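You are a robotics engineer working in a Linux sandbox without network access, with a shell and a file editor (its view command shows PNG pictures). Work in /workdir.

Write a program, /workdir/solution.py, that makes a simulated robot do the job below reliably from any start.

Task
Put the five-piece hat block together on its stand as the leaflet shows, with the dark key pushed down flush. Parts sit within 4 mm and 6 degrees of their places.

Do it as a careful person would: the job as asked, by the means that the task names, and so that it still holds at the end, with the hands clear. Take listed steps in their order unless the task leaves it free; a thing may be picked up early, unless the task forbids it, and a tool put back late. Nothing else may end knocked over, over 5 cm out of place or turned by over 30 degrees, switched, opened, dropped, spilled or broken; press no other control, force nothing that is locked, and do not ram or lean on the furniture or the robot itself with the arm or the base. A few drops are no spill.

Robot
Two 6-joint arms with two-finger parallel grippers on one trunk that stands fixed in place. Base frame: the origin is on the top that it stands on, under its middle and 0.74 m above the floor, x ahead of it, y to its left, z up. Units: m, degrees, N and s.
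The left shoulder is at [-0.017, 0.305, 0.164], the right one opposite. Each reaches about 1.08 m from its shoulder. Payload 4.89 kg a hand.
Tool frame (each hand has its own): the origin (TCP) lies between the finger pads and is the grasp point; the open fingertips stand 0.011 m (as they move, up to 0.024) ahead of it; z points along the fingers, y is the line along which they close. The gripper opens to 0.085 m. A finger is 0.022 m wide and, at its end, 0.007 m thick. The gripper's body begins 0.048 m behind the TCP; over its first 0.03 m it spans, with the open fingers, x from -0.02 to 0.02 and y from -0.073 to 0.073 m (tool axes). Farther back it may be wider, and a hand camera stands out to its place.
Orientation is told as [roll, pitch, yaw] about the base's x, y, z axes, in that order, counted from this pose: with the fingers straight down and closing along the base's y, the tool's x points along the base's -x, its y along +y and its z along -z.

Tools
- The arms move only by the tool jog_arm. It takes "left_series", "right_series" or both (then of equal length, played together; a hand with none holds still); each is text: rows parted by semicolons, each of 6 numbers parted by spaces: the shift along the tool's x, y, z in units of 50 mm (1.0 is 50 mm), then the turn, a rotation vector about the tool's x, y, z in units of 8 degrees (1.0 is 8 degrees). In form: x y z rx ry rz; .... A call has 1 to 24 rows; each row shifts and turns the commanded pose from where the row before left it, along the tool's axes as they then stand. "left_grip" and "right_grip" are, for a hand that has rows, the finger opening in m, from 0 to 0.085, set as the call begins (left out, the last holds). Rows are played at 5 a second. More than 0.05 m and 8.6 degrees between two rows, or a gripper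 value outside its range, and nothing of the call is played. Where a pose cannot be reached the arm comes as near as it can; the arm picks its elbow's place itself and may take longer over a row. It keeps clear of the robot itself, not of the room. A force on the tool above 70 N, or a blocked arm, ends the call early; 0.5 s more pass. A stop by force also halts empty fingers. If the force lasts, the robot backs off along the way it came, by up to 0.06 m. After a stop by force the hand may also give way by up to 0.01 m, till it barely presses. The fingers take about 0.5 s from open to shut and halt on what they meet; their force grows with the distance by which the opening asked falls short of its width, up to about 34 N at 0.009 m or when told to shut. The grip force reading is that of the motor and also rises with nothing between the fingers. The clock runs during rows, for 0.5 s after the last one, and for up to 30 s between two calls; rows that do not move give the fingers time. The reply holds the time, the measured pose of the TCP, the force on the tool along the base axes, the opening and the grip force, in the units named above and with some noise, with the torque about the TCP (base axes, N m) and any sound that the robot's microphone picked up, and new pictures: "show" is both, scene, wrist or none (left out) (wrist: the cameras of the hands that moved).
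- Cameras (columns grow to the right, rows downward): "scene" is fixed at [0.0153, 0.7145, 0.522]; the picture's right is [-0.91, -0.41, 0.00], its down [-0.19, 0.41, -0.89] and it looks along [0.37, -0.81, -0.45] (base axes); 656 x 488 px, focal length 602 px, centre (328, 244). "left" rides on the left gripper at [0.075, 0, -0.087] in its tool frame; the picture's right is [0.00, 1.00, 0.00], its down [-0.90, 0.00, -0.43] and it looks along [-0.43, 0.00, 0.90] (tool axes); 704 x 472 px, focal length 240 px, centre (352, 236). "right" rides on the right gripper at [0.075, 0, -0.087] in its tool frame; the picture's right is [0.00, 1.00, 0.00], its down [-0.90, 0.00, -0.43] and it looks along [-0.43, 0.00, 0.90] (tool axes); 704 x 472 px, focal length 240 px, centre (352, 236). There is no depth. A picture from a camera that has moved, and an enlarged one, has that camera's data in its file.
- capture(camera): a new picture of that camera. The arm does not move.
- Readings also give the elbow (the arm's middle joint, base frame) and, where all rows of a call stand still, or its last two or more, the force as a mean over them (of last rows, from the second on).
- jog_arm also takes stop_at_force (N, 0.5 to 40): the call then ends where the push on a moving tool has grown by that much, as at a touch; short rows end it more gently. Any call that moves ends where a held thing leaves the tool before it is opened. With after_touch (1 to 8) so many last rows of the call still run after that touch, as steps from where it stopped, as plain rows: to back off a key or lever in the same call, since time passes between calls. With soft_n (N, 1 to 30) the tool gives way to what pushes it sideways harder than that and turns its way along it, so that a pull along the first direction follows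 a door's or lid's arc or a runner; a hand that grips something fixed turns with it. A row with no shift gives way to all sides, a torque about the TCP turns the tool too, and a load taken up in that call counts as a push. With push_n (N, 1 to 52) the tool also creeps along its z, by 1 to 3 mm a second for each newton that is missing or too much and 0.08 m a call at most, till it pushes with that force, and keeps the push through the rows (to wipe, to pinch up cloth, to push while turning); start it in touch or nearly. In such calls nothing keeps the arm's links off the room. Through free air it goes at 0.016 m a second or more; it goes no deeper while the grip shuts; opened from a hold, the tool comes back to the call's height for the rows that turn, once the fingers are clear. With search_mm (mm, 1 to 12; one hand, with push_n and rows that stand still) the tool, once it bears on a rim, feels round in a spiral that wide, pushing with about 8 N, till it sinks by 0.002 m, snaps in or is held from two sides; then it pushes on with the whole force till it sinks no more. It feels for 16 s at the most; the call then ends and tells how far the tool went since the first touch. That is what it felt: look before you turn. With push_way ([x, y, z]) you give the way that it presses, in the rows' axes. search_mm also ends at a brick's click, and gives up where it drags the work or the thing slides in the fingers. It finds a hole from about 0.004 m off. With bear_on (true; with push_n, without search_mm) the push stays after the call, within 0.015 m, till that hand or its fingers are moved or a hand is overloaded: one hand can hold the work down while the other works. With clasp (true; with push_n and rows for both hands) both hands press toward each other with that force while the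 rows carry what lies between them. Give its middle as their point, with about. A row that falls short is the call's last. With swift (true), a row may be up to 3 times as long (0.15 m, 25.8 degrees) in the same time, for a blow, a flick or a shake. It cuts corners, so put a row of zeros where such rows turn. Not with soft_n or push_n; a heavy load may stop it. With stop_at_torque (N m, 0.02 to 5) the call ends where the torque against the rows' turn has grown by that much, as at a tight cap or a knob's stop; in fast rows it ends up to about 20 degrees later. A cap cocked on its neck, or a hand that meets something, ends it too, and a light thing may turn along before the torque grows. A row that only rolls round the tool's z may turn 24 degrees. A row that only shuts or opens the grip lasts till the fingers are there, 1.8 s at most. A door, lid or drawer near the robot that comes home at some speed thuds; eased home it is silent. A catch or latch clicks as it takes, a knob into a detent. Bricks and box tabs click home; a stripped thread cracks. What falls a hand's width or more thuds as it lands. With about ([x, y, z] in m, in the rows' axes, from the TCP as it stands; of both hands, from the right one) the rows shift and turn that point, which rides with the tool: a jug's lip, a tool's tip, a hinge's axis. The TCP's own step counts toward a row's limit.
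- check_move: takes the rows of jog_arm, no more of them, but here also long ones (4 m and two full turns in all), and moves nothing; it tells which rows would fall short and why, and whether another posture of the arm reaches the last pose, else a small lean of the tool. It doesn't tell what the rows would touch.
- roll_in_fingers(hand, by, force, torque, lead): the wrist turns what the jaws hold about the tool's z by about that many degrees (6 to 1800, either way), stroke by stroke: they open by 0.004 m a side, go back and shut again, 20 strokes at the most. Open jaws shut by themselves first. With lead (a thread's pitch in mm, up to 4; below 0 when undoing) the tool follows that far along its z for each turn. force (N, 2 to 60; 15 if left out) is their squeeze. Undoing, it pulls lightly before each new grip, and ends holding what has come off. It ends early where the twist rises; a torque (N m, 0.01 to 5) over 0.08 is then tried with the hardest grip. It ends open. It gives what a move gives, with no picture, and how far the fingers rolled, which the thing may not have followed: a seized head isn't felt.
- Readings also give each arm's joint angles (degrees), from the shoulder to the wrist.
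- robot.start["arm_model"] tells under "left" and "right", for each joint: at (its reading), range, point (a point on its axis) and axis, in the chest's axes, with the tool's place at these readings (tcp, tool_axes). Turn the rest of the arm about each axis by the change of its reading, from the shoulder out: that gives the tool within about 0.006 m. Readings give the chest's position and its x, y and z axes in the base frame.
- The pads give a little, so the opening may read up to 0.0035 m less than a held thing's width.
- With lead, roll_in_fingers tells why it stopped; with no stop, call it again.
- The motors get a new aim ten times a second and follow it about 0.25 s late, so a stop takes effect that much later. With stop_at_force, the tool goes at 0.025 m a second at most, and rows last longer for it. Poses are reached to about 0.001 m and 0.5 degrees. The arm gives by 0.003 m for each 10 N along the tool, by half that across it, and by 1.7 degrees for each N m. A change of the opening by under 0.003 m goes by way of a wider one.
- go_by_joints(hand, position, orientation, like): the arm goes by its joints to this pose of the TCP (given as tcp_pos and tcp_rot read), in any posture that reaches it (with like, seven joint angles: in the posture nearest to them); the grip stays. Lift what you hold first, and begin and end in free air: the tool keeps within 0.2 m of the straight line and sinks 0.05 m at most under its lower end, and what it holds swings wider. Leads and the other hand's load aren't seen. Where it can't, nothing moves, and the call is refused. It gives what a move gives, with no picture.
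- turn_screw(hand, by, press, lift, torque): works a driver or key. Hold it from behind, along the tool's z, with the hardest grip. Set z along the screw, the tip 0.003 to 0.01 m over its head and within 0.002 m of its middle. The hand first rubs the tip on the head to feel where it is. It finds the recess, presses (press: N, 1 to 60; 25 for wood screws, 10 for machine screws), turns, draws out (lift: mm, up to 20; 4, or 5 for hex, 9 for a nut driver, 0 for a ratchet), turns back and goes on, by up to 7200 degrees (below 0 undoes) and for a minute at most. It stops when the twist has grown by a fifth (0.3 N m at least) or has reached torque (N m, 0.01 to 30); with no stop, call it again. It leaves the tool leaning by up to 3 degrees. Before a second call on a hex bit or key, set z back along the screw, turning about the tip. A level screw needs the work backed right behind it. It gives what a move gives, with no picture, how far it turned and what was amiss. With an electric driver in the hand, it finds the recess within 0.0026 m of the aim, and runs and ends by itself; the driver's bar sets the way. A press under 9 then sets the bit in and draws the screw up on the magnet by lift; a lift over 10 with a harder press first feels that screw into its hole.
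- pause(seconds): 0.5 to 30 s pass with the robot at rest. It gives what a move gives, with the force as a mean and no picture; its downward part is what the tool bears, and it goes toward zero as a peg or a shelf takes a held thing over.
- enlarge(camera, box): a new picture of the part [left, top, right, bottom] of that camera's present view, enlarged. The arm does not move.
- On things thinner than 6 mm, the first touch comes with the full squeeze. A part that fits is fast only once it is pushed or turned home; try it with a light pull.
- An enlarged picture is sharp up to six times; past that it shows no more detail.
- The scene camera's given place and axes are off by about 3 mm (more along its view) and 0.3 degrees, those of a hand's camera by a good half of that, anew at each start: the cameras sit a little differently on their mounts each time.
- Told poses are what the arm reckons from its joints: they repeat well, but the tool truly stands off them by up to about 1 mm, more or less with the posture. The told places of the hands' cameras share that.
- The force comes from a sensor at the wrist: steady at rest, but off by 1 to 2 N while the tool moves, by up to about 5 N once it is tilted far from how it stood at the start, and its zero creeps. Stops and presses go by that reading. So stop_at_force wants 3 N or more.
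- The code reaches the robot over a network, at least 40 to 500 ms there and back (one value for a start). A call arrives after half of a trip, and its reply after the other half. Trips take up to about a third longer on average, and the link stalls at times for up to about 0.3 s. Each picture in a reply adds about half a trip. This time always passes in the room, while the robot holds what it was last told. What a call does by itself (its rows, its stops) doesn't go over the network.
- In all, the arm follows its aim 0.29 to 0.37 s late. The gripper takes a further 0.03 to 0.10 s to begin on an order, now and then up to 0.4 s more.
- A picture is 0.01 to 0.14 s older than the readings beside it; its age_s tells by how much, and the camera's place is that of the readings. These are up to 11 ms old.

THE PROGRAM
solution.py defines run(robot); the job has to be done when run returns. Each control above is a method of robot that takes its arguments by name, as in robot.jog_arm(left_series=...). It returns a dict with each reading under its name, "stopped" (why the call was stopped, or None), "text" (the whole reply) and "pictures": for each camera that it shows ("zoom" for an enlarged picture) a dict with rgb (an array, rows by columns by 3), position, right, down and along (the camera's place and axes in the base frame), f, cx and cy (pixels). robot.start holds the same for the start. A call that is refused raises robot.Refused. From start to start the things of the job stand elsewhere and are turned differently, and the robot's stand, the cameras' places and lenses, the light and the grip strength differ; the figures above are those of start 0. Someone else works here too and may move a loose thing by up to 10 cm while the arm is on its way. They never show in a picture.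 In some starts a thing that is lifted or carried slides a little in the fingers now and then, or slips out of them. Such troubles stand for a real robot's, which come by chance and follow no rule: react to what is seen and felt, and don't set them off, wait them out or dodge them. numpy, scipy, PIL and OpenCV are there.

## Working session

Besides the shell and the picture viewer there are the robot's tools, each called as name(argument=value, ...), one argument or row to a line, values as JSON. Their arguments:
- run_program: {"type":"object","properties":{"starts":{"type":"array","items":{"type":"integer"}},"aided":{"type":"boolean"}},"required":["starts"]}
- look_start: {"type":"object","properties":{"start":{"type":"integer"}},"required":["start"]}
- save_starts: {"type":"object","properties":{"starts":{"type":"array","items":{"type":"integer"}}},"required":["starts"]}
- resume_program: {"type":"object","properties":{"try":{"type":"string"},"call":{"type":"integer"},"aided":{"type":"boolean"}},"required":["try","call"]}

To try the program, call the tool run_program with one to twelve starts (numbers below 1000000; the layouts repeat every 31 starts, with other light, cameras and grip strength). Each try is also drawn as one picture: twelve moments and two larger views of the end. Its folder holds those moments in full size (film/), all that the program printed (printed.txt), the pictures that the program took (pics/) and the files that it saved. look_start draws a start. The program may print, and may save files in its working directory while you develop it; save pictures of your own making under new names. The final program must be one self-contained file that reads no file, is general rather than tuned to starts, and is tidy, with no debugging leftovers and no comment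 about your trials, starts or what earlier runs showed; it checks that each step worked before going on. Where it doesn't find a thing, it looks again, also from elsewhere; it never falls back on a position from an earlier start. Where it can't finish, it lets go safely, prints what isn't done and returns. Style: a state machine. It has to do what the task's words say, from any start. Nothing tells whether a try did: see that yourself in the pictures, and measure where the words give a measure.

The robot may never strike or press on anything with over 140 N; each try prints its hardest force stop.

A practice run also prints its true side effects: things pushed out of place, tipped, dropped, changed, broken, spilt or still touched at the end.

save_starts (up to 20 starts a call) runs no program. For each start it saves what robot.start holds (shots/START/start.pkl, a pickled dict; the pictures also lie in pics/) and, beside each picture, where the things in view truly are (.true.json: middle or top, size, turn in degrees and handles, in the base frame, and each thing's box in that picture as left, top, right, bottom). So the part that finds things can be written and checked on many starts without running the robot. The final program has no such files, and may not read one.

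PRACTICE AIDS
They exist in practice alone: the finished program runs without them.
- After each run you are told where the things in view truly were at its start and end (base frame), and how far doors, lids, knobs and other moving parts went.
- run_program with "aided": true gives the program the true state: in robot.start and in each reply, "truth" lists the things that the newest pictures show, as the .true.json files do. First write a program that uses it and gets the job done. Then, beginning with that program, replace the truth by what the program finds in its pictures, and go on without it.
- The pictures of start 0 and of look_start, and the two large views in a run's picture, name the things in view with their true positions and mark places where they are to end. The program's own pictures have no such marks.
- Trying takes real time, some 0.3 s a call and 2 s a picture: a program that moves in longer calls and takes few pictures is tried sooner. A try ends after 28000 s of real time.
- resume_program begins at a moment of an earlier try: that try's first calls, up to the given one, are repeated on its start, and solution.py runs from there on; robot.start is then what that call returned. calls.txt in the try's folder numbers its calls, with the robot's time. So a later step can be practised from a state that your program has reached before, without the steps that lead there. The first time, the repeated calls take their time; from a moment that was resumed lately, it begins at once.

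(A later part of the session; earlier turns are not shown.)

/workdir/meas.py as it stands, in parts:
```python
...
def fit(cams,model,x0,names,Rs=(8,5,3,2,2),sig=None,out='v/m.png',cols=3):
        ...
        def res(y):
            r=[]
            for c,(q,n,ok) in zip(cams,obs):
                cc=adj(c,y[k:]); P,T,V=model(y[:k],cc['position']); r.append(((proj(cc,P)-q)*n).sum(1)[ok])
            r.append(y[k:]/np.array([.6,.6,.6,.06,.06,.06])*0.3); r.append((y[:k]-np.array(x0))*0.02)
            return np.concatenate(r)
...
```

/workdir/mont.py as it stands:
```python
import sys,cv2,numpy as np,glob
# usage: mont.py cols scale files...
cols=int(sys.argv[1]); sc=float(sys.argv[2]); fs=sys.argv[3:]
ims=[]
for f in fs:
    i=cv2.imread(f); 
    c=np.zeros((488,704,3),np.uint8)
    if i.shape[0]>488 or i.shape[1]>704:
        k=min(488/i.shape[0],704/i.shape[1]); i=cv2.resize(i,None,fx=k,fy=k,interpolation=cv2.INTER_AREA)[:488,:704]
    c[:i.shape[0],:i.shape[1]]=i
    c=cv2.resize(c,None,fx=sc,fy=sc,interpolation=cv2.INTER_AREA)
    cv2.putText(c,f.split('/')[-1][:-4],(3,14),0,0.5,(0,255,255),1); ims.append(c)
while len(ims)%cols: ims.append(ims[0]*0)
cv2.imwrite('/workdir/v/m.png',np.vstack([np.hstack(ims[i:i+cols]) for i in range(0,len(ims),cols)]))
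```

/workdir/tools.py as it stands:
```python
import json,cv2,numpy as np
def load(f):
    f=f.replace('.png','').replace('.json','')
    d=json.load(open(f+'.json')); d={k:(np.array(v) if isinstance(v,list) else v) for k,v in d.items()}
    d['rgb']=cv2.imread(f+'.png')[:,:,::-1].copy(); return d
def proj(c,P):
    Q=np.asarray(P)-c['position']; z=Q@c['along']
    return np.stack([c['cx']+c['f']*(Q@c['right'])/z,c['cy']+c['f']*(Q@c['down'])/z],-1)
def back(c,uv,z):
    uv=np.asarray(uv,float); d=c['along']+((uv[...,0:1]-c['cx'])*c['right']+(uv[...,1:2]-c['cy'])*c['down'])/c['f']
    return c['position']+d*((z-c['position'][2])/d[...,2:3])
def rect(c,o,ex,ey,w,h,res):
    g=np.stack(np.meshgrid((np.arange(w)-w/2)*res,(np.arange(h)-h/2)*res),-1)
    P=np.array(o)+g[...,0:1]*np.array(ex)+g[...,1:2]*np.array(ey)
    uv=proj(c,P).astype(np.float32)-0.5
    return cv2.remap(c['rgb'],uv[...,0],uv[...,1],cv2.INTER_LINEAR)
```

run_program(
  starts=[6],
  aided=true,
)

```text
start 6: the program ran to its end; ended at 70 s after 49 calls; force stops 0; side effects: none; picture: runs/007_start6/film.png
truly, at the start (base frame, m): hat block stand middle [0.295, 0.11, 0.015], turned -90.0 degrees; oval block collar middle [0.281, 0.376, 0.02], turned -86.0 degrees; brass block peg middle [0.281, 0.376, 0.032], turned -86.0 degrees; long block piece middle [0.174, -0.206, 0.063], turned 168.0 degrees; short block piece middle [0.482, -0.239, 0.055], turned -98.0 degrees; long block piece middle [0.346, -0.416, 0.029], turned -175.0 degrees; short block piece middle [0.301, -0.196, 0.063], turned 152.0 degrees; dark block key middle [0.106, -0.02, 0.055], turned 151.0 degrees; hat block leaflet middle [0.558, 0.083, 0.133], turned -90.0 degrees; block piece board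 middle [0.3, -0.185, 0.004], turned -90.0 degrees; collar board middle [0.281, 0.376, 0.01], turned -86.0 degrees
truly, at the end (base frame, m): hat block stand middle [0.295, 0.11, 0.015], turned -90.0 degrees; oval block collar middle [0.281, 0.376, 0.02], turned -86.0 degrees; brass block peg middle [0.281, 0.376, 0.032], turned -86.0 degrees; long block piece middle [0.152, -0.165, 0.063], turned 135.0 degrees; short block piece middle [0.482, -0.239, 0.055], turned -98.0 degrees; long block piece middle [0.346, -0.416, 0.029], turned -175.0 degrees; short block piece middle [0.301, -0.196, 0.063], turned 151.0 degrees; dark block key middle [0.106, -0.02, 0.055], turned 151.0 degrees; block piece board middle [0.3, -0.185, 0.004], turned -90.0 degrees; hat block leaflet middle [0.558, 0.083, 0.133], turned -90.0 degrees; collar board middle [0.281, 0.376, 0.01], turned -86.0 degrees
3 -23.7   0.  132.  106.8 105.   96.3]  
right go [ 0.35 -0.1   0.3 ] err [-0.1 -0.2  0.6] [ 0.   0.1 -0.1] F [0.3 0.  0.2] w 0.0852 q [ 29.7 -10.8   0.  106.5  95.6  90.   29.8]  
right go [ 0.3  -0.05  0.3 ] err [-0.1 -1.4  0.3] [-0.21 -0.24  0.  ] F [0.3 0.4 0.5] w 0.0852 q [ 39.4  -9.6   0.  105.5  96.   90.4 -80.5]  
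right go [0.041  0.0175 0.223 ] err [-0.4 -1.5  0.6] [ 0.05  0.09 -0.1 ] F [0.1 0.6 0.4] w 0.0852 q [ 74.6  -7.9   0.  115.6 107.8  89.9 -75.3]  
right go [0.2162 0.0095 0.1701] err [-0.5 -0.9 -0.1] [0.25 0.07 0.05] F [ 0.6 -1.1  0.7] w 0.0852 q [  44.7    9.4    0.   104.6   87.3   75.4 -153.9]  
right go [ 0.2131 -0.0818  0.1597] err [-0.5 -1.  -0.2] [ 0.24  0.09 -0.12] F [ 1.  -0.7 -1.9] w 0.0852 q [  23.8  -10.9    0.   129.2   95.8   62.2 -131.7]  
right go [ 0.3  -0.05  0.3 ] err [-0.4 -1.   0.2] [-0.12 -0.08  0.2 ] F [ 0.4 -0.1  0.5] w 0.0852 q [  39.3   -9.6    0.   105.6   96.    90.1 -130.8]  
right go [ 0.3  -0.15  0.3 ] err [-0.4 -0.7  0.4] [ 0.26 -0.04  0.25] F [ 1.  -0.4 -0.3] w 0.0852 q [  16.7   -8.8    0.   102.9   66.9   76.9 -156.8]  
right go [ 0.35 -0.15  0.25] err [-0.3 -0.3  0.3] [-0.2  0.1  0.2] F [-0.1  0.2  0.5] w 0.0852 q [ 23.3 -15.    0.  117.  101.9  90.1 -66.9]  
right go [ 0.35 -0.12  0.22] err [-0.3 -0.9  0.1] [-0.2  0.2  0.1] F [ 0.5 -0.3  0.3] w 0.0852 q [ 27.2 -10.6   0.  118.3 107.4  90.1  27.1]  
left go [0.35 0.25 0.3 ] err [0.  0.4 0.3] [-0.1 -0.2  0.1] F [ 1.2 -0.2 -0.1] w 0.0852 q [  6.8 -25.8   0.  116.4  90.8  89.9 -83.1]  
left go [0.35 0.13 0.22] err [-0.1 -0.3  0.1] [-0.1  -0.05 -0.01] F [ 0.6  2.3 -1.6] w 0.0852 q [ -10.9  -24.1    0.   141.4   99.1   31.7 -111.1]  
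right go [ 0.35 -0.12  0.22] err [-0.3 -1.  -0.3] [-0.2  0.1  0.3] F [0.6 0.  0.3] w 0.0852 q [ 27.2 -10.6   0.  118.3 107.5  90.1 116.9]  
right go [ 0.35 -0.12  0.22] err [-0.3 -1.  -0.2] [-0.2  0.1  0.4] F [ 0.5  0.1 -0.1] w 0.0852 q [ 27.2 -10.6   0.  118.3 107.5  90.1 116.9]  
right go [ 0.35 -0.12  0.22] err [-0.3 -1.  -0.3] [-0.2  0.1  0.4] F [ 0.4 -0.2  0. ] w 0.06 q [ 27.2 -10.6   0.  118.3 107.5  90.1 116.9]  
right go [ 0.35 -0.12  0.22] err [-0.4 -1.  -0.3] [-0.2  0.1  0.4] F [0.1 0.1 0.2] w 0.0399 q [ 27.2 -10.6   0.  118.3 107.5  90.1 116.9]  
right go [ 0.35 -0.12  0.22] err [-0.4 -1.  -0.4] [-0.2  0.1  0.4] F [0.3 0.  0.2] w 0.0159 q [ 27.2 -10.6   0.  118.4 107.6  90.1 116.9]  
right go [ 0.35 -0.12  0.22] err [-0.4 -0.9  0.2] [-0.2  0.1  0.4] F [0.4 0.  0. ] w 0.0 q [ 27.2 -10.6   0.  118.3 107.5  90.1 116.9]
```

```bash
cd /workdir; d=$(ls -d runs/* | tail -1); python3 mont.py 4 0.7 $(ls $d/pics/*.png | grep -v 000_ | grep -v _left); cut -c1-170 $d/printed.txt | head -14
```

```text
right go [ 0.4  -0.25  0.35] err [-0.1 -0.5 -0.1] [ 0.1 -0.1 -0.1] F [0. 0. 0.] w 0.0852 q [  5.8 -18.7   0.  105.   86.5  89.9   5.8]  
right go [ 0.421 -0.416  0.243] err [ 0.2 -0.3 -0. ] [ 0.1 -0.  -0.1] F [-0.4  0.3 -0.1] w 0.0852 q [-21.2 -20.5   0.  121.8 101.3  90.  -21.1]  
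right go [ 0.4 -0.4  0.3] err [ 0.2 -0.2  0.8] [ 0.2 -0.2  0.2] F [0.  0.3 0.1] w 0.0852 q [ -20.   -25.     0.   115.9   91.1   89.8 -110.2]  
right go [ 0.346  -0.5548  0.1621] err [ 0.6 -0.3  0.6] [0.1 0.  0.2] F [-0.3  0.5 -2.2] w 0.0852 q [ -62.2  -11.5    0.   126.    87.3   76.5 -155.7]  
right go [ 0.4 -0.4  0.3] err [ 0.7 -0.4  0.6] [-0.2 -0.2 -0.1] F [ 0.3 -0.2  0. ] w 0.0852 q [-19.7 -24.9   0.  116.   91.3  90.1 -19.7]  
right go [ 0.4  -0.25  0.3 ] err [ 0.1 -0.6  0.7] [0.1 0.  0.2] F [-0.1 -0.2  0.2] w 0.0852 q [  5.8 -18.6   0.  112.1  93.5  89.9  95.6]  
right go [ 0.346  -0.3161  0.1935] err [-0.2 -0.7  0.7] [ 0.   -0.19  0.15] F [0.  0.5 0.8] w 0.0852 q [  6.3 -23.7   0.  132.  106.8 105.   96.3]  
right go [ 0.35 -0.1   0.3 ] err [-0.1 -0.2  0.6] [ 0.   0.1 -0.1] F [0.3 0.  0.2] w 0.0852 q [ 29.7 -10.8   0.  106.5  95.6  90.   29.8]  
right go [ 0.3  -0.05  0.3 ] err [-0.1 -1.4  0.3] [-0.21 -0.24  0.  ] F [0.3 0.4 0.5] w 0.0852 q [ 39.4  -9.6   0.  105.5  96.   90.4 -80.5]  
right go [0.041  0.0175 0.223 ] err [-0.4 -1.5  0.6] [ 0.05  0.09 -0.1 ] F [0.1 0.6 0.4] w 0.0852 q [ 74.6  -7.9   0.  115.6 107.8  89.9 -75.3]  
right go [0.2162 0.0095 0.1701] err [-0.5 -0.9 -0.1] [0.25 0.07 0.05] F [ 0.6 -1.1  0.7] w 0.0852 q [  44.7    9.4    0.   104.6   87.3   75.4 -153.9]  
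right go [ 0.2131 -0.0818  0.1597] err [-0.5 -1.  -0.2] [ 0.24  0.09 -0.12] F [ 1.  -0.7 -1.9] w 0.0852 q [  23.8  -10.9    0.   129.2   95.8   62.2 -131.7]  
right go [ 0.3  -0.05  0.3 ] err [-0.4 -1.   0.2] [-0.12 -0.08  0.2 ] F [ 0.4 -0.1  0.5] w 0.0852 q [  39.3   -9.6    0.   105.6   96.    90.1 -130.8]  
right go [ 0.3  -0.15  0.3 ] err [-0.4 -0.7  0.4] [ 0.26 -0.04  0.25] F [ 1.  -0.4 -0.3] w 0.0852 q [  16.7   -8.8    0.   102.9   66.9   76.9 -156.8]  
```

View /workdir/v/m.png

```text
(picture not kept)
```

```bash
cd /workdir; ls runs/007_start6/film; cat runs/007_start6/calls.txt | head -14; python3 mont.py 3 0.8 $(ls runs/007_start6/film/*.png | head -3)
```

```text
00_0s.png
01_8s.png
02_13s.png
03_19s.png
04_26s.png
05_31s.png
06_42s.png
07_48s.png
08_55s.png
09_61s.png
10_67s.png
11_70s.png
1 1.8 s jog_arm
2 4.0 s jog_arm
3 4.2 s enlarge
4 7.6 s jog_arm
5 9.8 s jog_arm
6 10.0 s enlarge
7 13.3 s jog_arm
8 16.6 s jog_arm
9 18.6 s jog_arm
10 18.8 s enlarge
11 22.1 s jog_arm
12 26.0 s jog_arm
13 28.6 s jog_arm
14 28.8 s enlarge
```

View /workdir/v/m.png

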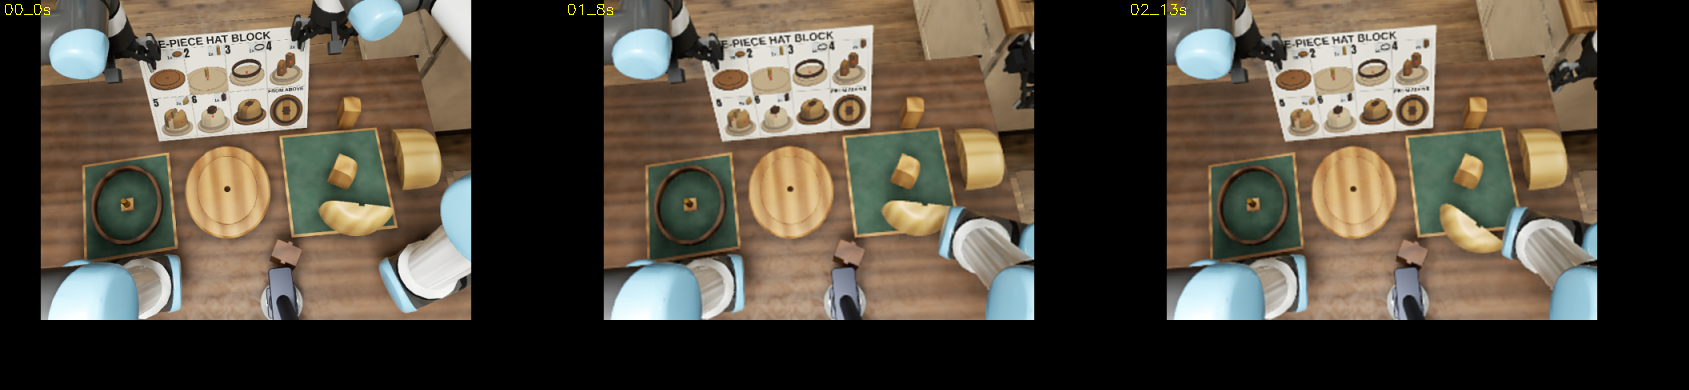

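```bash
cd /workdir; cat > m3.py <<'E'
from tools import *
D='runs/007_start6/pics/'
def grid(im,res,o=(0,0)):
    h,w=im.shape[:2]; im=np.ascontiguousarray((255*(im/255.)**0.55).astype(np.uint8)[:,:,::-1])
    for k in range(-300,301,10):
        c=(0,0,255) if k%50==0 else (0,200,0)
        u=int(w/2+(k-o[0])/res); v=int(h/2+(k-o[1])/res)
        ov=im.copy(); cv2.line(ov,(u,0),(u,h),c,1); cv2.line(ov,(0,v),(w,v),c,1); im=cv2.addWeighted(im,0.65,ov,0.35,0)
        if k%20==0: cv2.putText(im,str(k),(u-8,10),0,0.35,(255,0,0),1); cv2.putText(im,str(k),(0,v+3),0,0.35,(255,0,0),1)
    return im
ims=[]
for n in['036','041','046','050','055','059']:
    c=load(D+n+'_zoom')
    ims.append(grid(rect(c,[0.35,-0.121,0.22+0.06],[1,0,0],[0,0,1],600,560,0.00036),0.36,(0,60)))
cv2.imwrite('v/m.png',np.vstack([np.hstack(ims[:3]),np.hstack(ims[3:])]))
E
python3 m3.py
```

```text
(no output)
```

View /workdir/v/m.png

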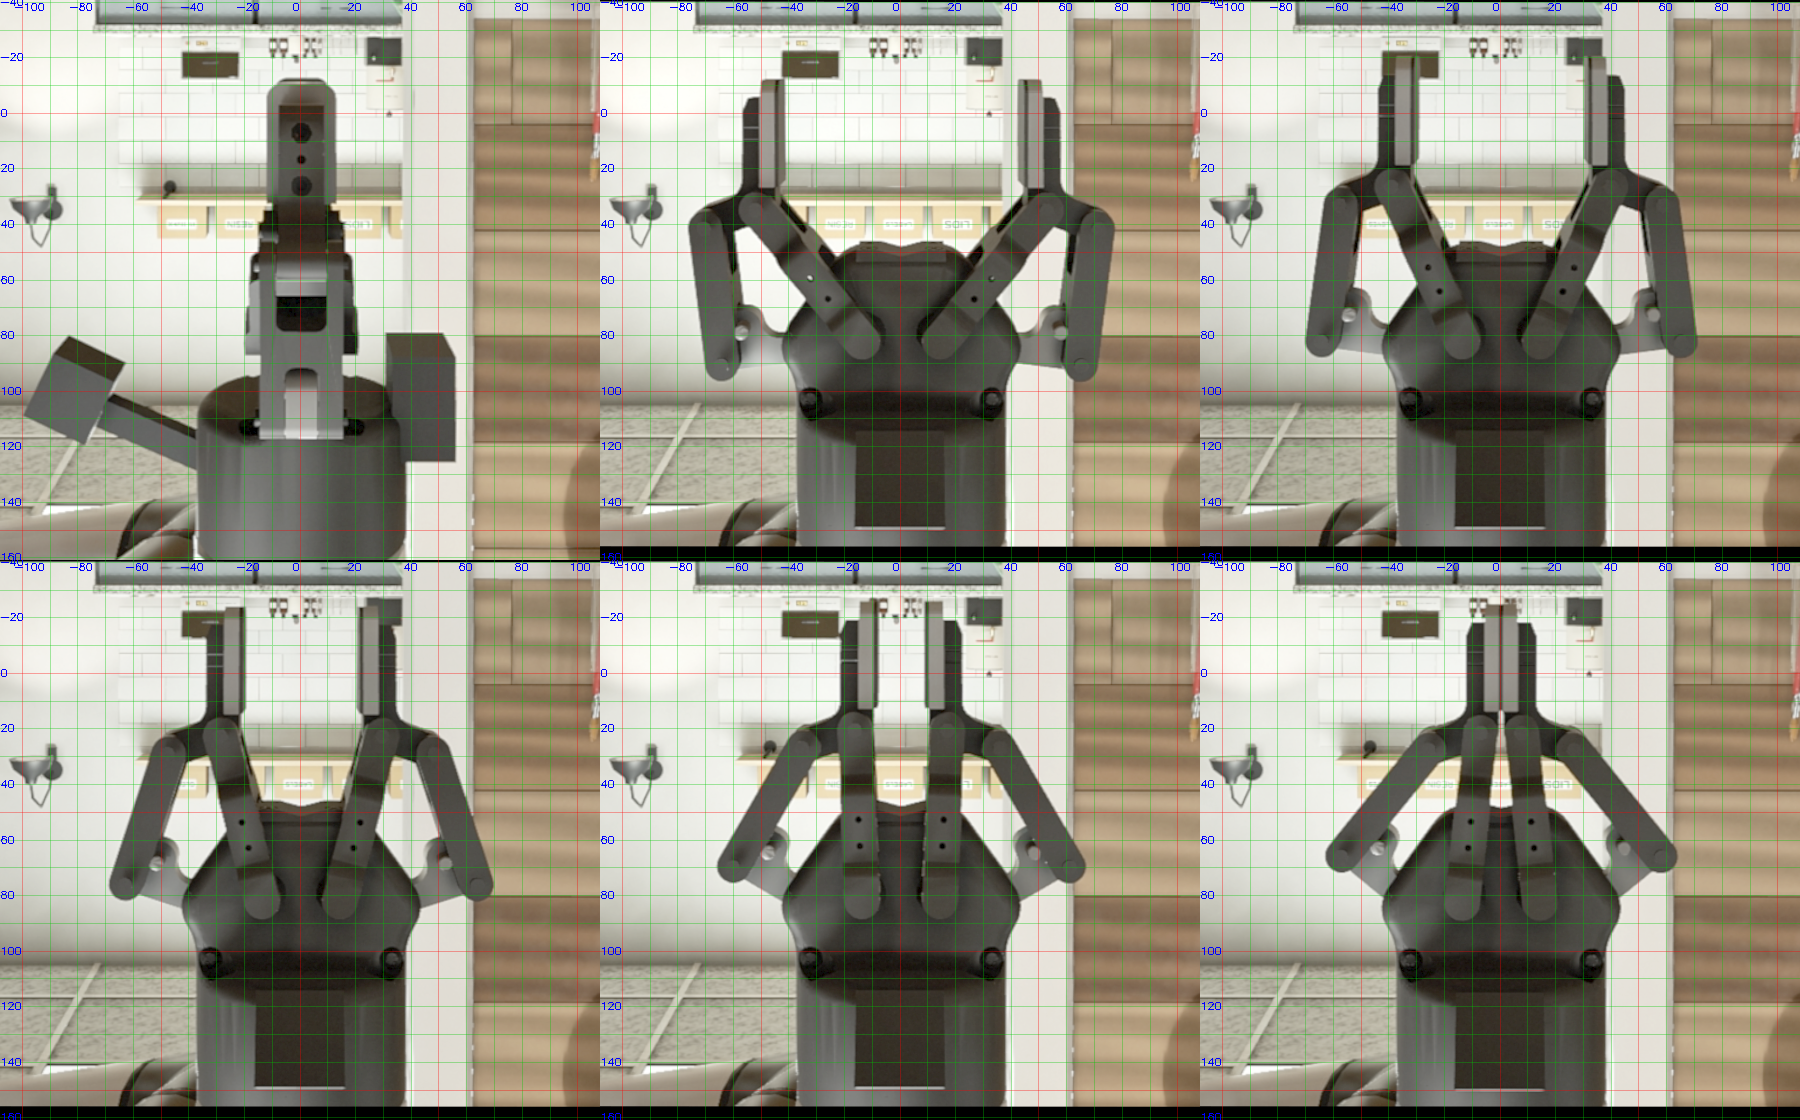

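```bash
cd /workdir; cat > m4.py <<'E'
from meas import *
def segs(L,c,R,o,n=10):
    out=[]
    for p,q,n1,n2,mode in L:
        p,q=np.array(p,float),np.array(q,float); t=np.linspace(.08,.92,n)[:,None]
        P=((p+(q-p)*t)@R.T+o)/1000; T=np.tile(R@(q-p)/np.linalg.norm(q-p),(n,1)); d=c-P; d/=np.linalg.norm(d,axis=1)[:,None]
        a=d@(R@np.array(n1,float))>0.05; b=d@(R@np.array(n2,float))>0.05
        out.append((P,T,(a|b) if mode else (a&b)))
    return [np.concatenate(k) for k in zip(*out)]
def keyL(tx,ty,bx,by,zc,fx,fy,tw,oy,fo,zt):
    L=[]
    for sx in(1,-1):
        L+=[((sx*tx,-ty,110),(sx*tx,ty,110),(0,0,1),(sx,0,0),1),((sx*bx,-by,zc),(sx*bx,by,zc),(sx,0,-.3),(sx,0,0),0),((sx*fx,-fy,0),(sx*fx,fy,0),(sx,0,-.3),(0,0,-1),1)]
        L+=[((-tw,sx*oy,110),(tw,sx*oy,110),(0,0,1),(0,sx,0),1),((-tw,sx*fo,0),(tw,sx*fo,0),(0,0,-1),(0,sx,-.3),1),((-tw,sx*oy,zt),(tw,sx*oy,zt),(0,sx,0),(0,sx,-.3),0)]
        for sy in(1,-1):
            L+=[((sx*tx,sy*ty,110),(sx*bx,sy*by,zc),(sx,0,0),(0,sy,0),1),((sx*fx,sy*fy,0),(sx*bx,sy*by,zc),(sx,0,-.3),(0,sy,-.3),1),
                ((sx*tx,sy*ty,110),(sx*tw,sy*ty,110),(0,0,1),(0,sy,0),1),((sx*tw,sy*oy,110),(sx*tw,sy*ty,110),(0,0,1),(sx,0,0),1),
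                ((sx*tw,sy*oy,110),(sx*tw,sy*oy,zt),(0,sy,0),(0,sy,0),1),((sx*tw,sy*fo,0),(sx*tw,sy*oy,zt),(0,sy,0),(0,sy,0),1),
                ((sx*tw,sy*ty,110),(sx*tw,sy*by,zc),(0,sy,0),(sx,0,0),0)]
    return L
def key(x,c):
    return segs(keyL(*x[3:]),c,Rot.from_euler('z',x[2],degrees=True).as_matrix(),np.array([x[0],x[1],0]))
if __name__=='__main__':
    D='runs/007_start6/pics/'
    fit([load(D+n+'_zoom') for n in['018','021','023']],key,[106,-20,61,31.5,21.5,31.5,21.5,12,27,18,6,27,23,12],'cx cy yaw tx ty bx by zc fx fy tw oy fo zt'.split(),Rs=(14,10,6,4,3,2,2),out='v/a.png')
    def keyly(x,c):
        R=Rot.from_euler('z',x[2],degrees=True).as_matrix()@np.array([[0,0,-1],[0,1,0],[1,0,0]])
        return segs(keyL(31.5,21.5,31.5,21.5,x[3],x[4],x[5],6,27,x[6],x[7]),c,R,np.array([x[0],x[1],31.5]))
    D='runs/006_start27/pics/'
    fit([load(D+'012_zoom'),load('runs/005_start27/pics/015_right'),load('runs/005_start27/pics/013_right')],keyly,[204,-295,-5,10,27.5,18,23,10],'cx cy yaw zc fx fy fo zt'.split(),Rs=(10,6,4,3,2,2),out='v/b.png')
    a=np.vstack([cv2.imread('v/a.png'),cv2.imread('v/b.png')]); cv2.imwrite('v/m.png',(255*(a/255.)**0.6).astype(np.uint8))
E
python3 m4.py
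```

```text
rms 0.3321828289548451 583
{'cx': 105.41, 'cy': -21.24, 'yaw': 60.93, 'tx': 30.92, 'ty': 20.93, 'bx': 31.79, 'by': 21.77, 'zc': 9.0, 'fx': 28.59, 'fy': 18.69, 'tw': 5.51, 'oy': 26.58, 'fo': 20.09, 'zt': 13.7} [ 1.64 -0.13 -1.06 -0.31 -0.55  0.32]
rms 0.3027111073134939 462
{'cx': 200.79, 'cy': -296.46, 'yaw': -5.63, 'zc': 5.92, 'fx': 26.02, 'fy': 16.97, 'fo': 22.1, 'zt': 10.87} [ 2.99  4.62 -5.4   0.03 -0.33  0.35]
```

View /workdir/v/m.png

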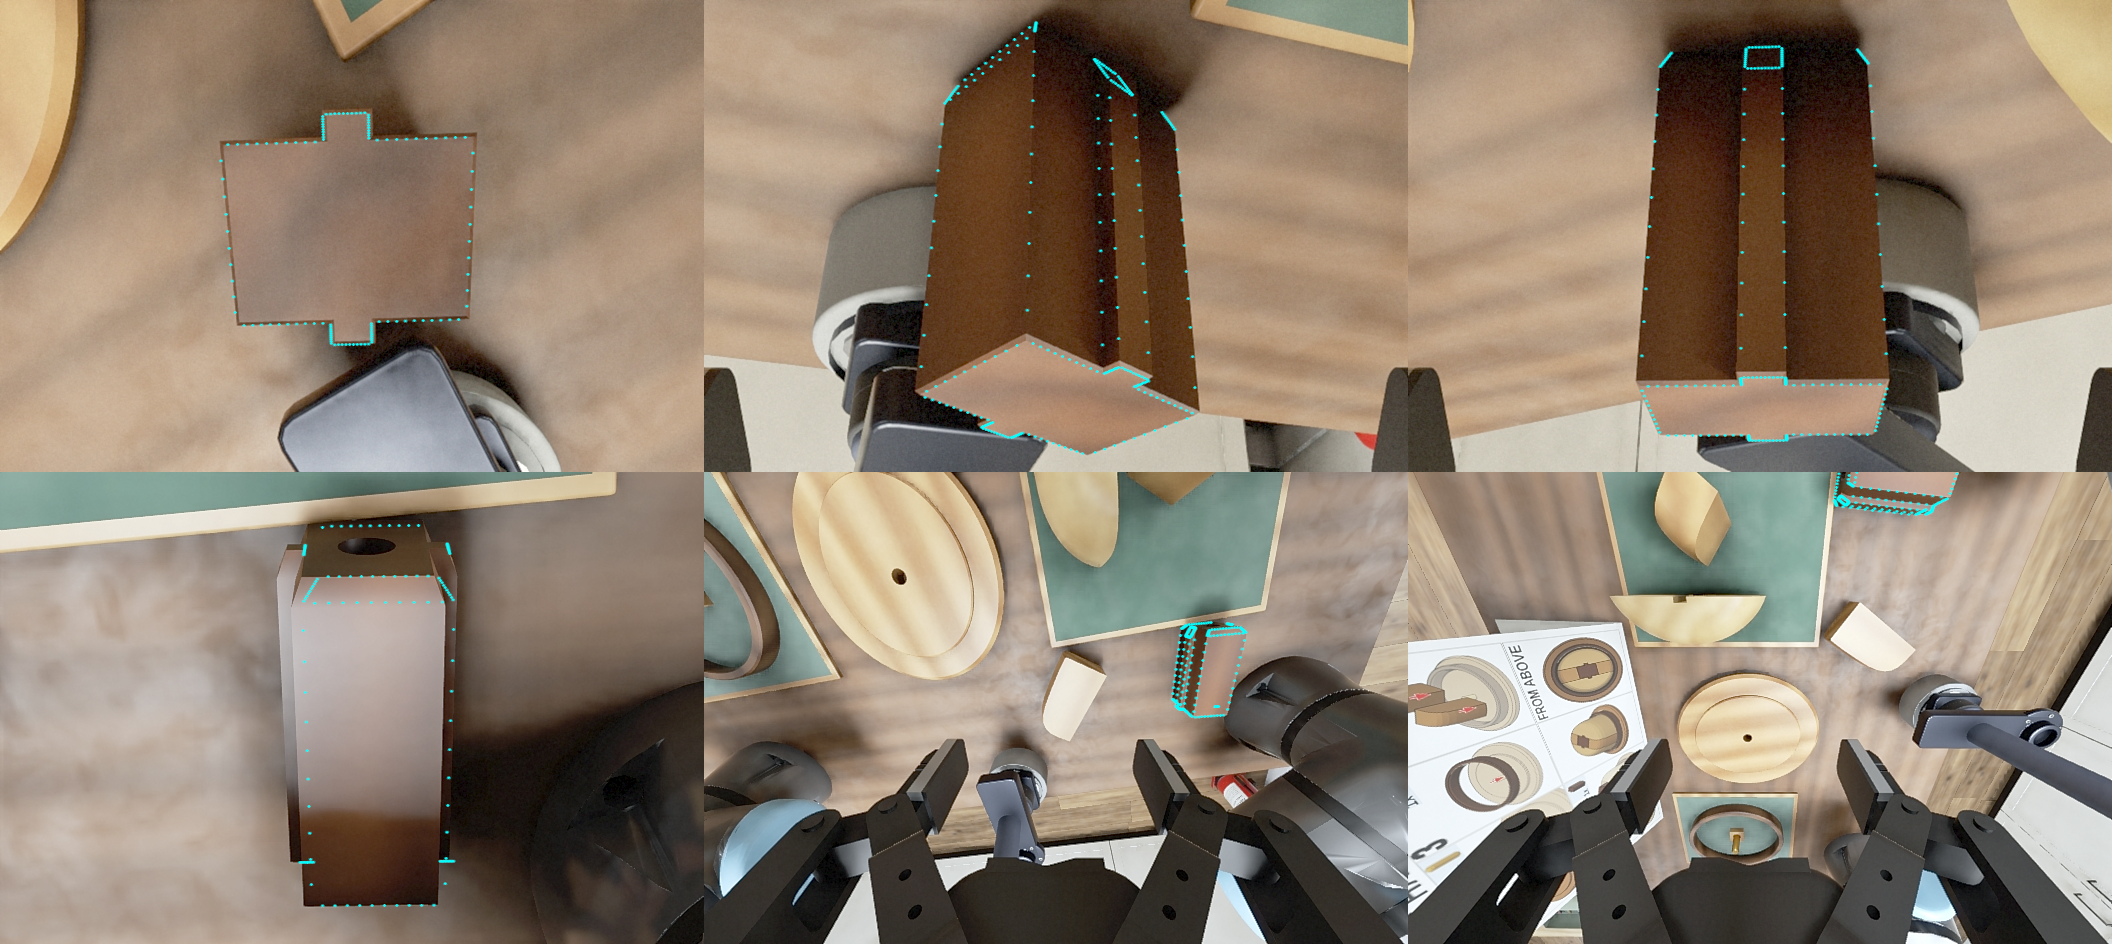

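```bash
cd /workdir; cat > m5.py <<'E'
from m4 import *
def keyly(x,c):
    R=Rot.from_euler('z',x[2],degrees=True).as_matrix()@np.array([[0,0,-1],[0,1,0],[1,0,0]])
    o=segs(keyL(31.5,x[8],31.5,x[8],x[3],x[4],x[5],6,x[9],x[6],x[7]),c,R,np.array([x[0],x[1],31.5]))
    P,T,N=ell(0,0,0,x[10],x[10],0,24); P=P@R.T+np.array([x[0],x[1],31.5])/1000
    return np.r_[o[0],P],np.r_[o[1],T@R.T],np.r_[o[2],np.full(24,(c-P[0])@R[:,2]<-0.05)]
D='runs/006_start27/pics/'
fit([load(D+'012_zoom'),load('runs/005_start27/pics/015_right')],keyly,[204,-293,-5,8,28.5,18.5,24,8,21.5,27,9],'cx cy yaw zc fx fy fo zt ty oy r'.split(),Rs=(6,4,3,2,2),out='v/a.png')
# dome: short piece lying on its side
Z0=[2,45,72.5,86,96.8,104,108,109.7]; S0=[1,.985,.964,.934,.886,.818,.732,.62]
def short(x,c):
    cx,cy,yaw,x0=x[:4]; zs=np.r_[0,x[4:12],110]; ss=np.r_[x[21],1,x[12:19],x[19]]; hw=x[20]
    R=Rot.from_euler('z',yaw,degrees=True).as_matrix()@np.array([[0,0,1],[1,0,0],[0,1,0.]])
    X=np.sqrt((94*ss)**2-(hw*94/80)**2)
    pts=[(x0,hw,0)]+[(a,hw,z) for a,z in zip(X,zs)]+[(x0,hw,110),(x0,hw,0)]
    L=[(pts[i],pts[i+1],(0,1,0),(0,1,0),1) for i in range(len(pts)-1)]
    return segs(L,c,R,np.array([cx,cy,hw]))
c=[load(D+n+'_zoom') for n in['003','006','009']]
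for k in c: print(back(k,[[0,0]],0.043))
print(back(c[1],np.array([[(1075-648)/.92,35/.92],[(1035-648)/.92,369/.92],[(905-648)/.92,18/.92]]),0.043))
E
python3 m5.py
```

```text
rms 0.2913377551258997 328
{'cx': 178.98, 'cy': -288.54, 'yaw': -5.51, 'zc': 6.89, 'fx': 28.65, 'fy': 18.82, 'fo': 24.86, 'zt': 11.5, 'ty': 21.65, 'oy': 27.39, 'r': 6.23} [ 0.11 28.82  7.16  0.8  -0.32  0.4 ]
[[ 0.19660381 -0.21144612  0.043     ]]
[[ 0.24573038 -0.04444604  0.043     ]]
[[ 0.25420617 -0.06948609  0.043     ]]
[[ 0.16872966 -0.16030658  0.043     ]
 [ 0.07851821 -0.09857438  0.043     ]
 [ 0.2003891  -0.1141329   0.043     ]]
```

```bash
cd /workdir; sed -i 's|r.append(y\[k:\]/np.array(\[.6,.6,.6,.06,.06,.06\])\*0.3);|r.append(np.repeat(y[k:]/np.array([1.,1.,1.,.1,.1,.1])*0.1,60));|' meas.py; cat >> m5.py <<'E'
x=fit(c,short,[168.7+32*0.566,-160.3-32*0.824,145.5-360,32]+Z0+S0[1:]+[.45,21.6,.985],'cx cy yaw x0 z0 z1 z2 z3 z4 z5 z6 z7 s1 s2 s3 s4 s5 s6 s7 s8 hw sb'.split(),Rs=(10,6,4,3,2,2),out='v/b.png')
print(x[4:12].round(1),x[12:22].round(4))
a=np.vstack([cv2.imread('v/a.png'),cv2.imread('v/b.png')]); cv2.imwrite('v/m.png',(255*(a/255.)**0.7).astype(np.uint8))
E
python3 m5.py
```

```text
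rms 0.09956962387756485 721
{'cx': 204.71, 'cy': -292.83, 'yaw': -5.19, 'zc': 6.43, 'fx': 25.47, 'fy': 18.56, 'fo': 24.58, 'zt': 11.06, 'ty': 21.42, 'oy': 27.24, 'r': 5.95} [ 0.43  0.5  -1.    0.02 -0.03  0.21]
[[ 0.19660381 -0.21144612  0.043     ]]
[[ 0.24573038 -0.04444604  0.043     ]]
[[ 0.25420617 -0.06948609  0.043     ]]
[[ 0.16872966 -0.16030658  0.043     ]
 [ 0.07851821 -0.09857438  0.043     ]
 [ 0.2003891  -0.1141329   0.043     ]]
rms 5.042539822697385e-08 386
{'cx': 186.81, 'cy': -186.67, 'yaw': -214.5, 'x0': 32.0, 'z0': 2.0, 'z1': 45.0, 'z2': 72.5, 'z3': 86.0, 'z4': 96.8, 'z5': 104.0, 'z6': 108.05, 'z7': 109.65, 's1': 0.98, 's2': 0.96, 's3': 0.93, 's4': 0.89, 's5': 0.82, 's6': 0.7, 's7': 0.68, 's8': 0.45, 'hw': 21.6, 'sb': 0.98} [ 0. -0. -0.  0.  0. -0.]
[  2.   45.   72.5  86.   96.8 104.  108.1 109.7] [ 0.985   0.964   0.934   0.886   0.818   0.6993  0.6809  0.45   21.5997
  0.985 ]/workdir/m5.py:14: RuntimeWarning: invalid value encountered in sqrt
  X=np.sqrt((94*ss)**2-(hw*94/80)**2)
```

View /workdir/v/m.png

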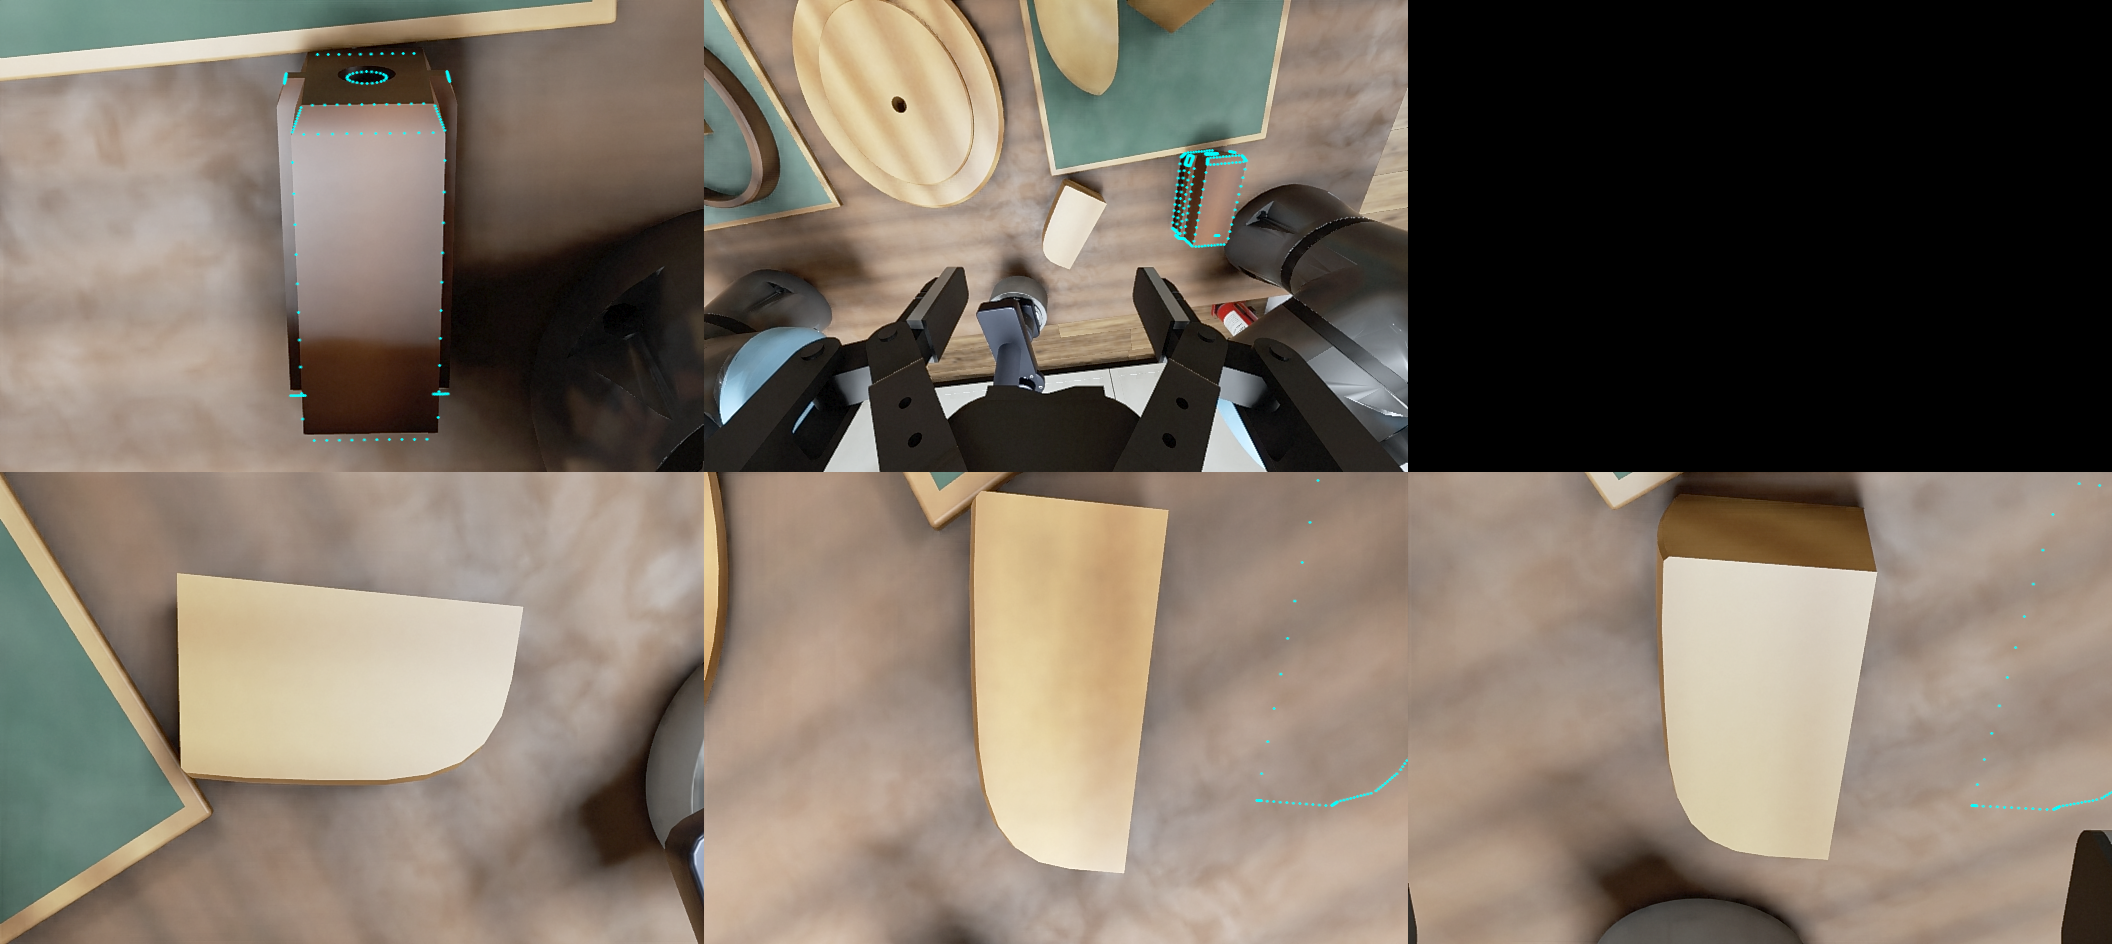

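```bash
cd /workdir; sed -i 's|@np.array(\[\[0,0,1\],\[1,0,0\],\[0,1,0.\]\])|@np.array([[0,0,1],[-1,0,0],[0,1,0.]])|; s|168.7+32\*0.566|168.7-32*0.566|; s|\[204,-293,-5,8,28.5,18.5,24,8,21.5,27,9\]|[207,-293,-5.2,8,28.5,18.5,24,8,21.5,27,8.5]|' m5.py; sed -i "s|^for k in c: print.*||; s|^print(back.*||" m5.py; python3 m5.py
cat > m6.py <<'E'
from meas import *
D='runs/007_start6/pics/'
# groove from the foot of the lying long piece
c=load(D+'013_zoom'); c2=load(D+'007_zoom'); c3=load('runs/006_start27/pics/018_zoom')
g=c3['rgb'].astype(float); m=((g[...,0]>165)&(g[...,1]>140)).astype(np.uint8); m[:,:120]=0
m=cv2.morphologyEx(m,cv2.MORPH_OPEN,np.ones((3,3)))
k=max(cv2.findContours(m[:200,200:420],cv2.RETR_EXTERNAL,cv2.CHAIN_APPROX_NONE)[0],key=cv2.contourArea)
p=cv2.approxPolyDP(k,1.2,True)[:,0]+[200.5,0.5]; print((back(c3,p,0.116)*1000).round(1))
E
python3 m6.py
```

```text
rms 0.16312678817474646 742
{'cx': 202.08, 'cy': -292.03, 'yaw': -4.97, 'zc': 7.5, 'fx': 28.32, 'fy': 18.52, 'fo': 24.33, 'zt': 5.0, 'ty': 21.51, 'oy': 26.87, 'r': 8.74} [ 0.65  1.87 -1.53 -0.39 -0.15  0.11]
rms 0.081111971416374 670
{'cx': 149.47, 'cy': -187.55, 'yaw': -214.61, 'x0': 32.05, 'z0': 1.68, 'z1': 29.73, 'z2': 69.35, 'z3': 85.79, 'z4': 96.75, 'z5': 103.77, 'z6': 108.33, 'z7': 109.86, 's1': 1.0, 's2': 0.97, 's3': 0.93, 's4': 0.88, 's5': 0.82, 's6': 0.73, 's7': 0.61, 's8': 0.31, 'hw': 21.38, 'sb': 0.98} [ 0.77  0.32 -0.81 -0.14 -0.02  0.13]
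[  1.7  29.7  69.4  85.8  96.7 103.8 108.3 109.9] [ 0.9971  0.9692  0.9344  0.8848  0.8208  0.7296  0.6141  0.3054 21.3754
  0.9819]
[[ 363.2 -369.4  116. ]
 [ 363.1 -376.7  116. ]
 [ 358.8 -377.2  116. ]
 [ 358.8 -379.   116. ]
 [ 359.3 -379.7  116. ]
 [ 358.7 -380.8  116. ]
 [ 363.  -381.1  116. ]
 [ 362.8 -396.6  116. ]
 [ 369.1 -397.1  116. ]
 [ 368.9 -410.5  116. ]
 [ 362.6 -410.9  116. ]
 [ 362.4 -450.   116. ]
 [ 384.7 -452.8  116. ]
 [ 385.7 -451.4  116. ]
 [ 386.8 -368.5  116. ]]
```

```bash
cd /workdir; cat > m7.py <<'E'
from tools import *
def grid(im,res,o=(0,0),step=20):
    h,w=im.shape[:2]; im=np.ascontiguousarray((255*(im/255.)**0.7).astype(np.uint8)[:,:,::-1]); ov=im.copy()
    for k in range(-1000,1001,step):
        c=(0,0,255) if k%100==0 else (0,200,0)
        u=int(w/2+(k-o[0])/res); v=int(h/2-(k-o[1])/res)
        cv2.line(ov,(u,0),(u,h),c,1); cv2.line(ov,(0,v),(w,v),c,1)
    im=cv2.addWeighted(im,0.7,ov,0.3,0)
    for k in range(-1000,1001,100):
        u=int(w/2+(k-o[0])/res); v=int(h/2-(k-o[1])/res)
        cv2.putText(im,str(k),(u-8,10),0,0.4,(255,255,0),1); cv2.putText(im,str(k),(0,v+3),0,0.4,(255,255,0),1)
    return im
ims=[]
c=load('shots/0/pics/000_scene'); ims.append(grid(rect(c,[0.55,0.189,0.14],[1,0,0],[0,0,-1],600,560,0.0006),0.6,(550,140)))
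c=load('shots/10/pics/000_scene'); ims.append(grid(rect(c,[0.0,0,0.2],[1,0,0],[0,0,-1],600,560,0.0008),0.8,(0,200)))
c=load('shots/15/pics/000_scene'); ims.append(grid(rect(c,[0.0,0,0.45],[1,0,0],[0,0,-1],600,560,0.0018),1.8,(0,450)))
c=load('shots/7/pics/000_scene'); ims.append(grid(rect(c,[0.0,0,0.11],[1,0,0],[0,-1,0],600,560,0.0006),0.6,(0,0)))
c=load('runs/005_start27/pics/010_right'); ims.append(grid(rect(c,[0.06,-0.33,0.164],[1,0,0],[0,-1,0],600,560,0.0007),0.7,(60,-330)))
c=load('runs/005_start27/pics/022_left'); ims.append(grid(rect(c,[0.06,0.33,0.15],[0,1,0],[0,0,-1],600,560,0.0007),0.7,(330,150)))
cv2.imwrite('v/m.png',np.vstack([np.hstack(ims[:3]),np.hstack(ims[3:])]))
E
python3 m7.py
```

```text
(no output)
```

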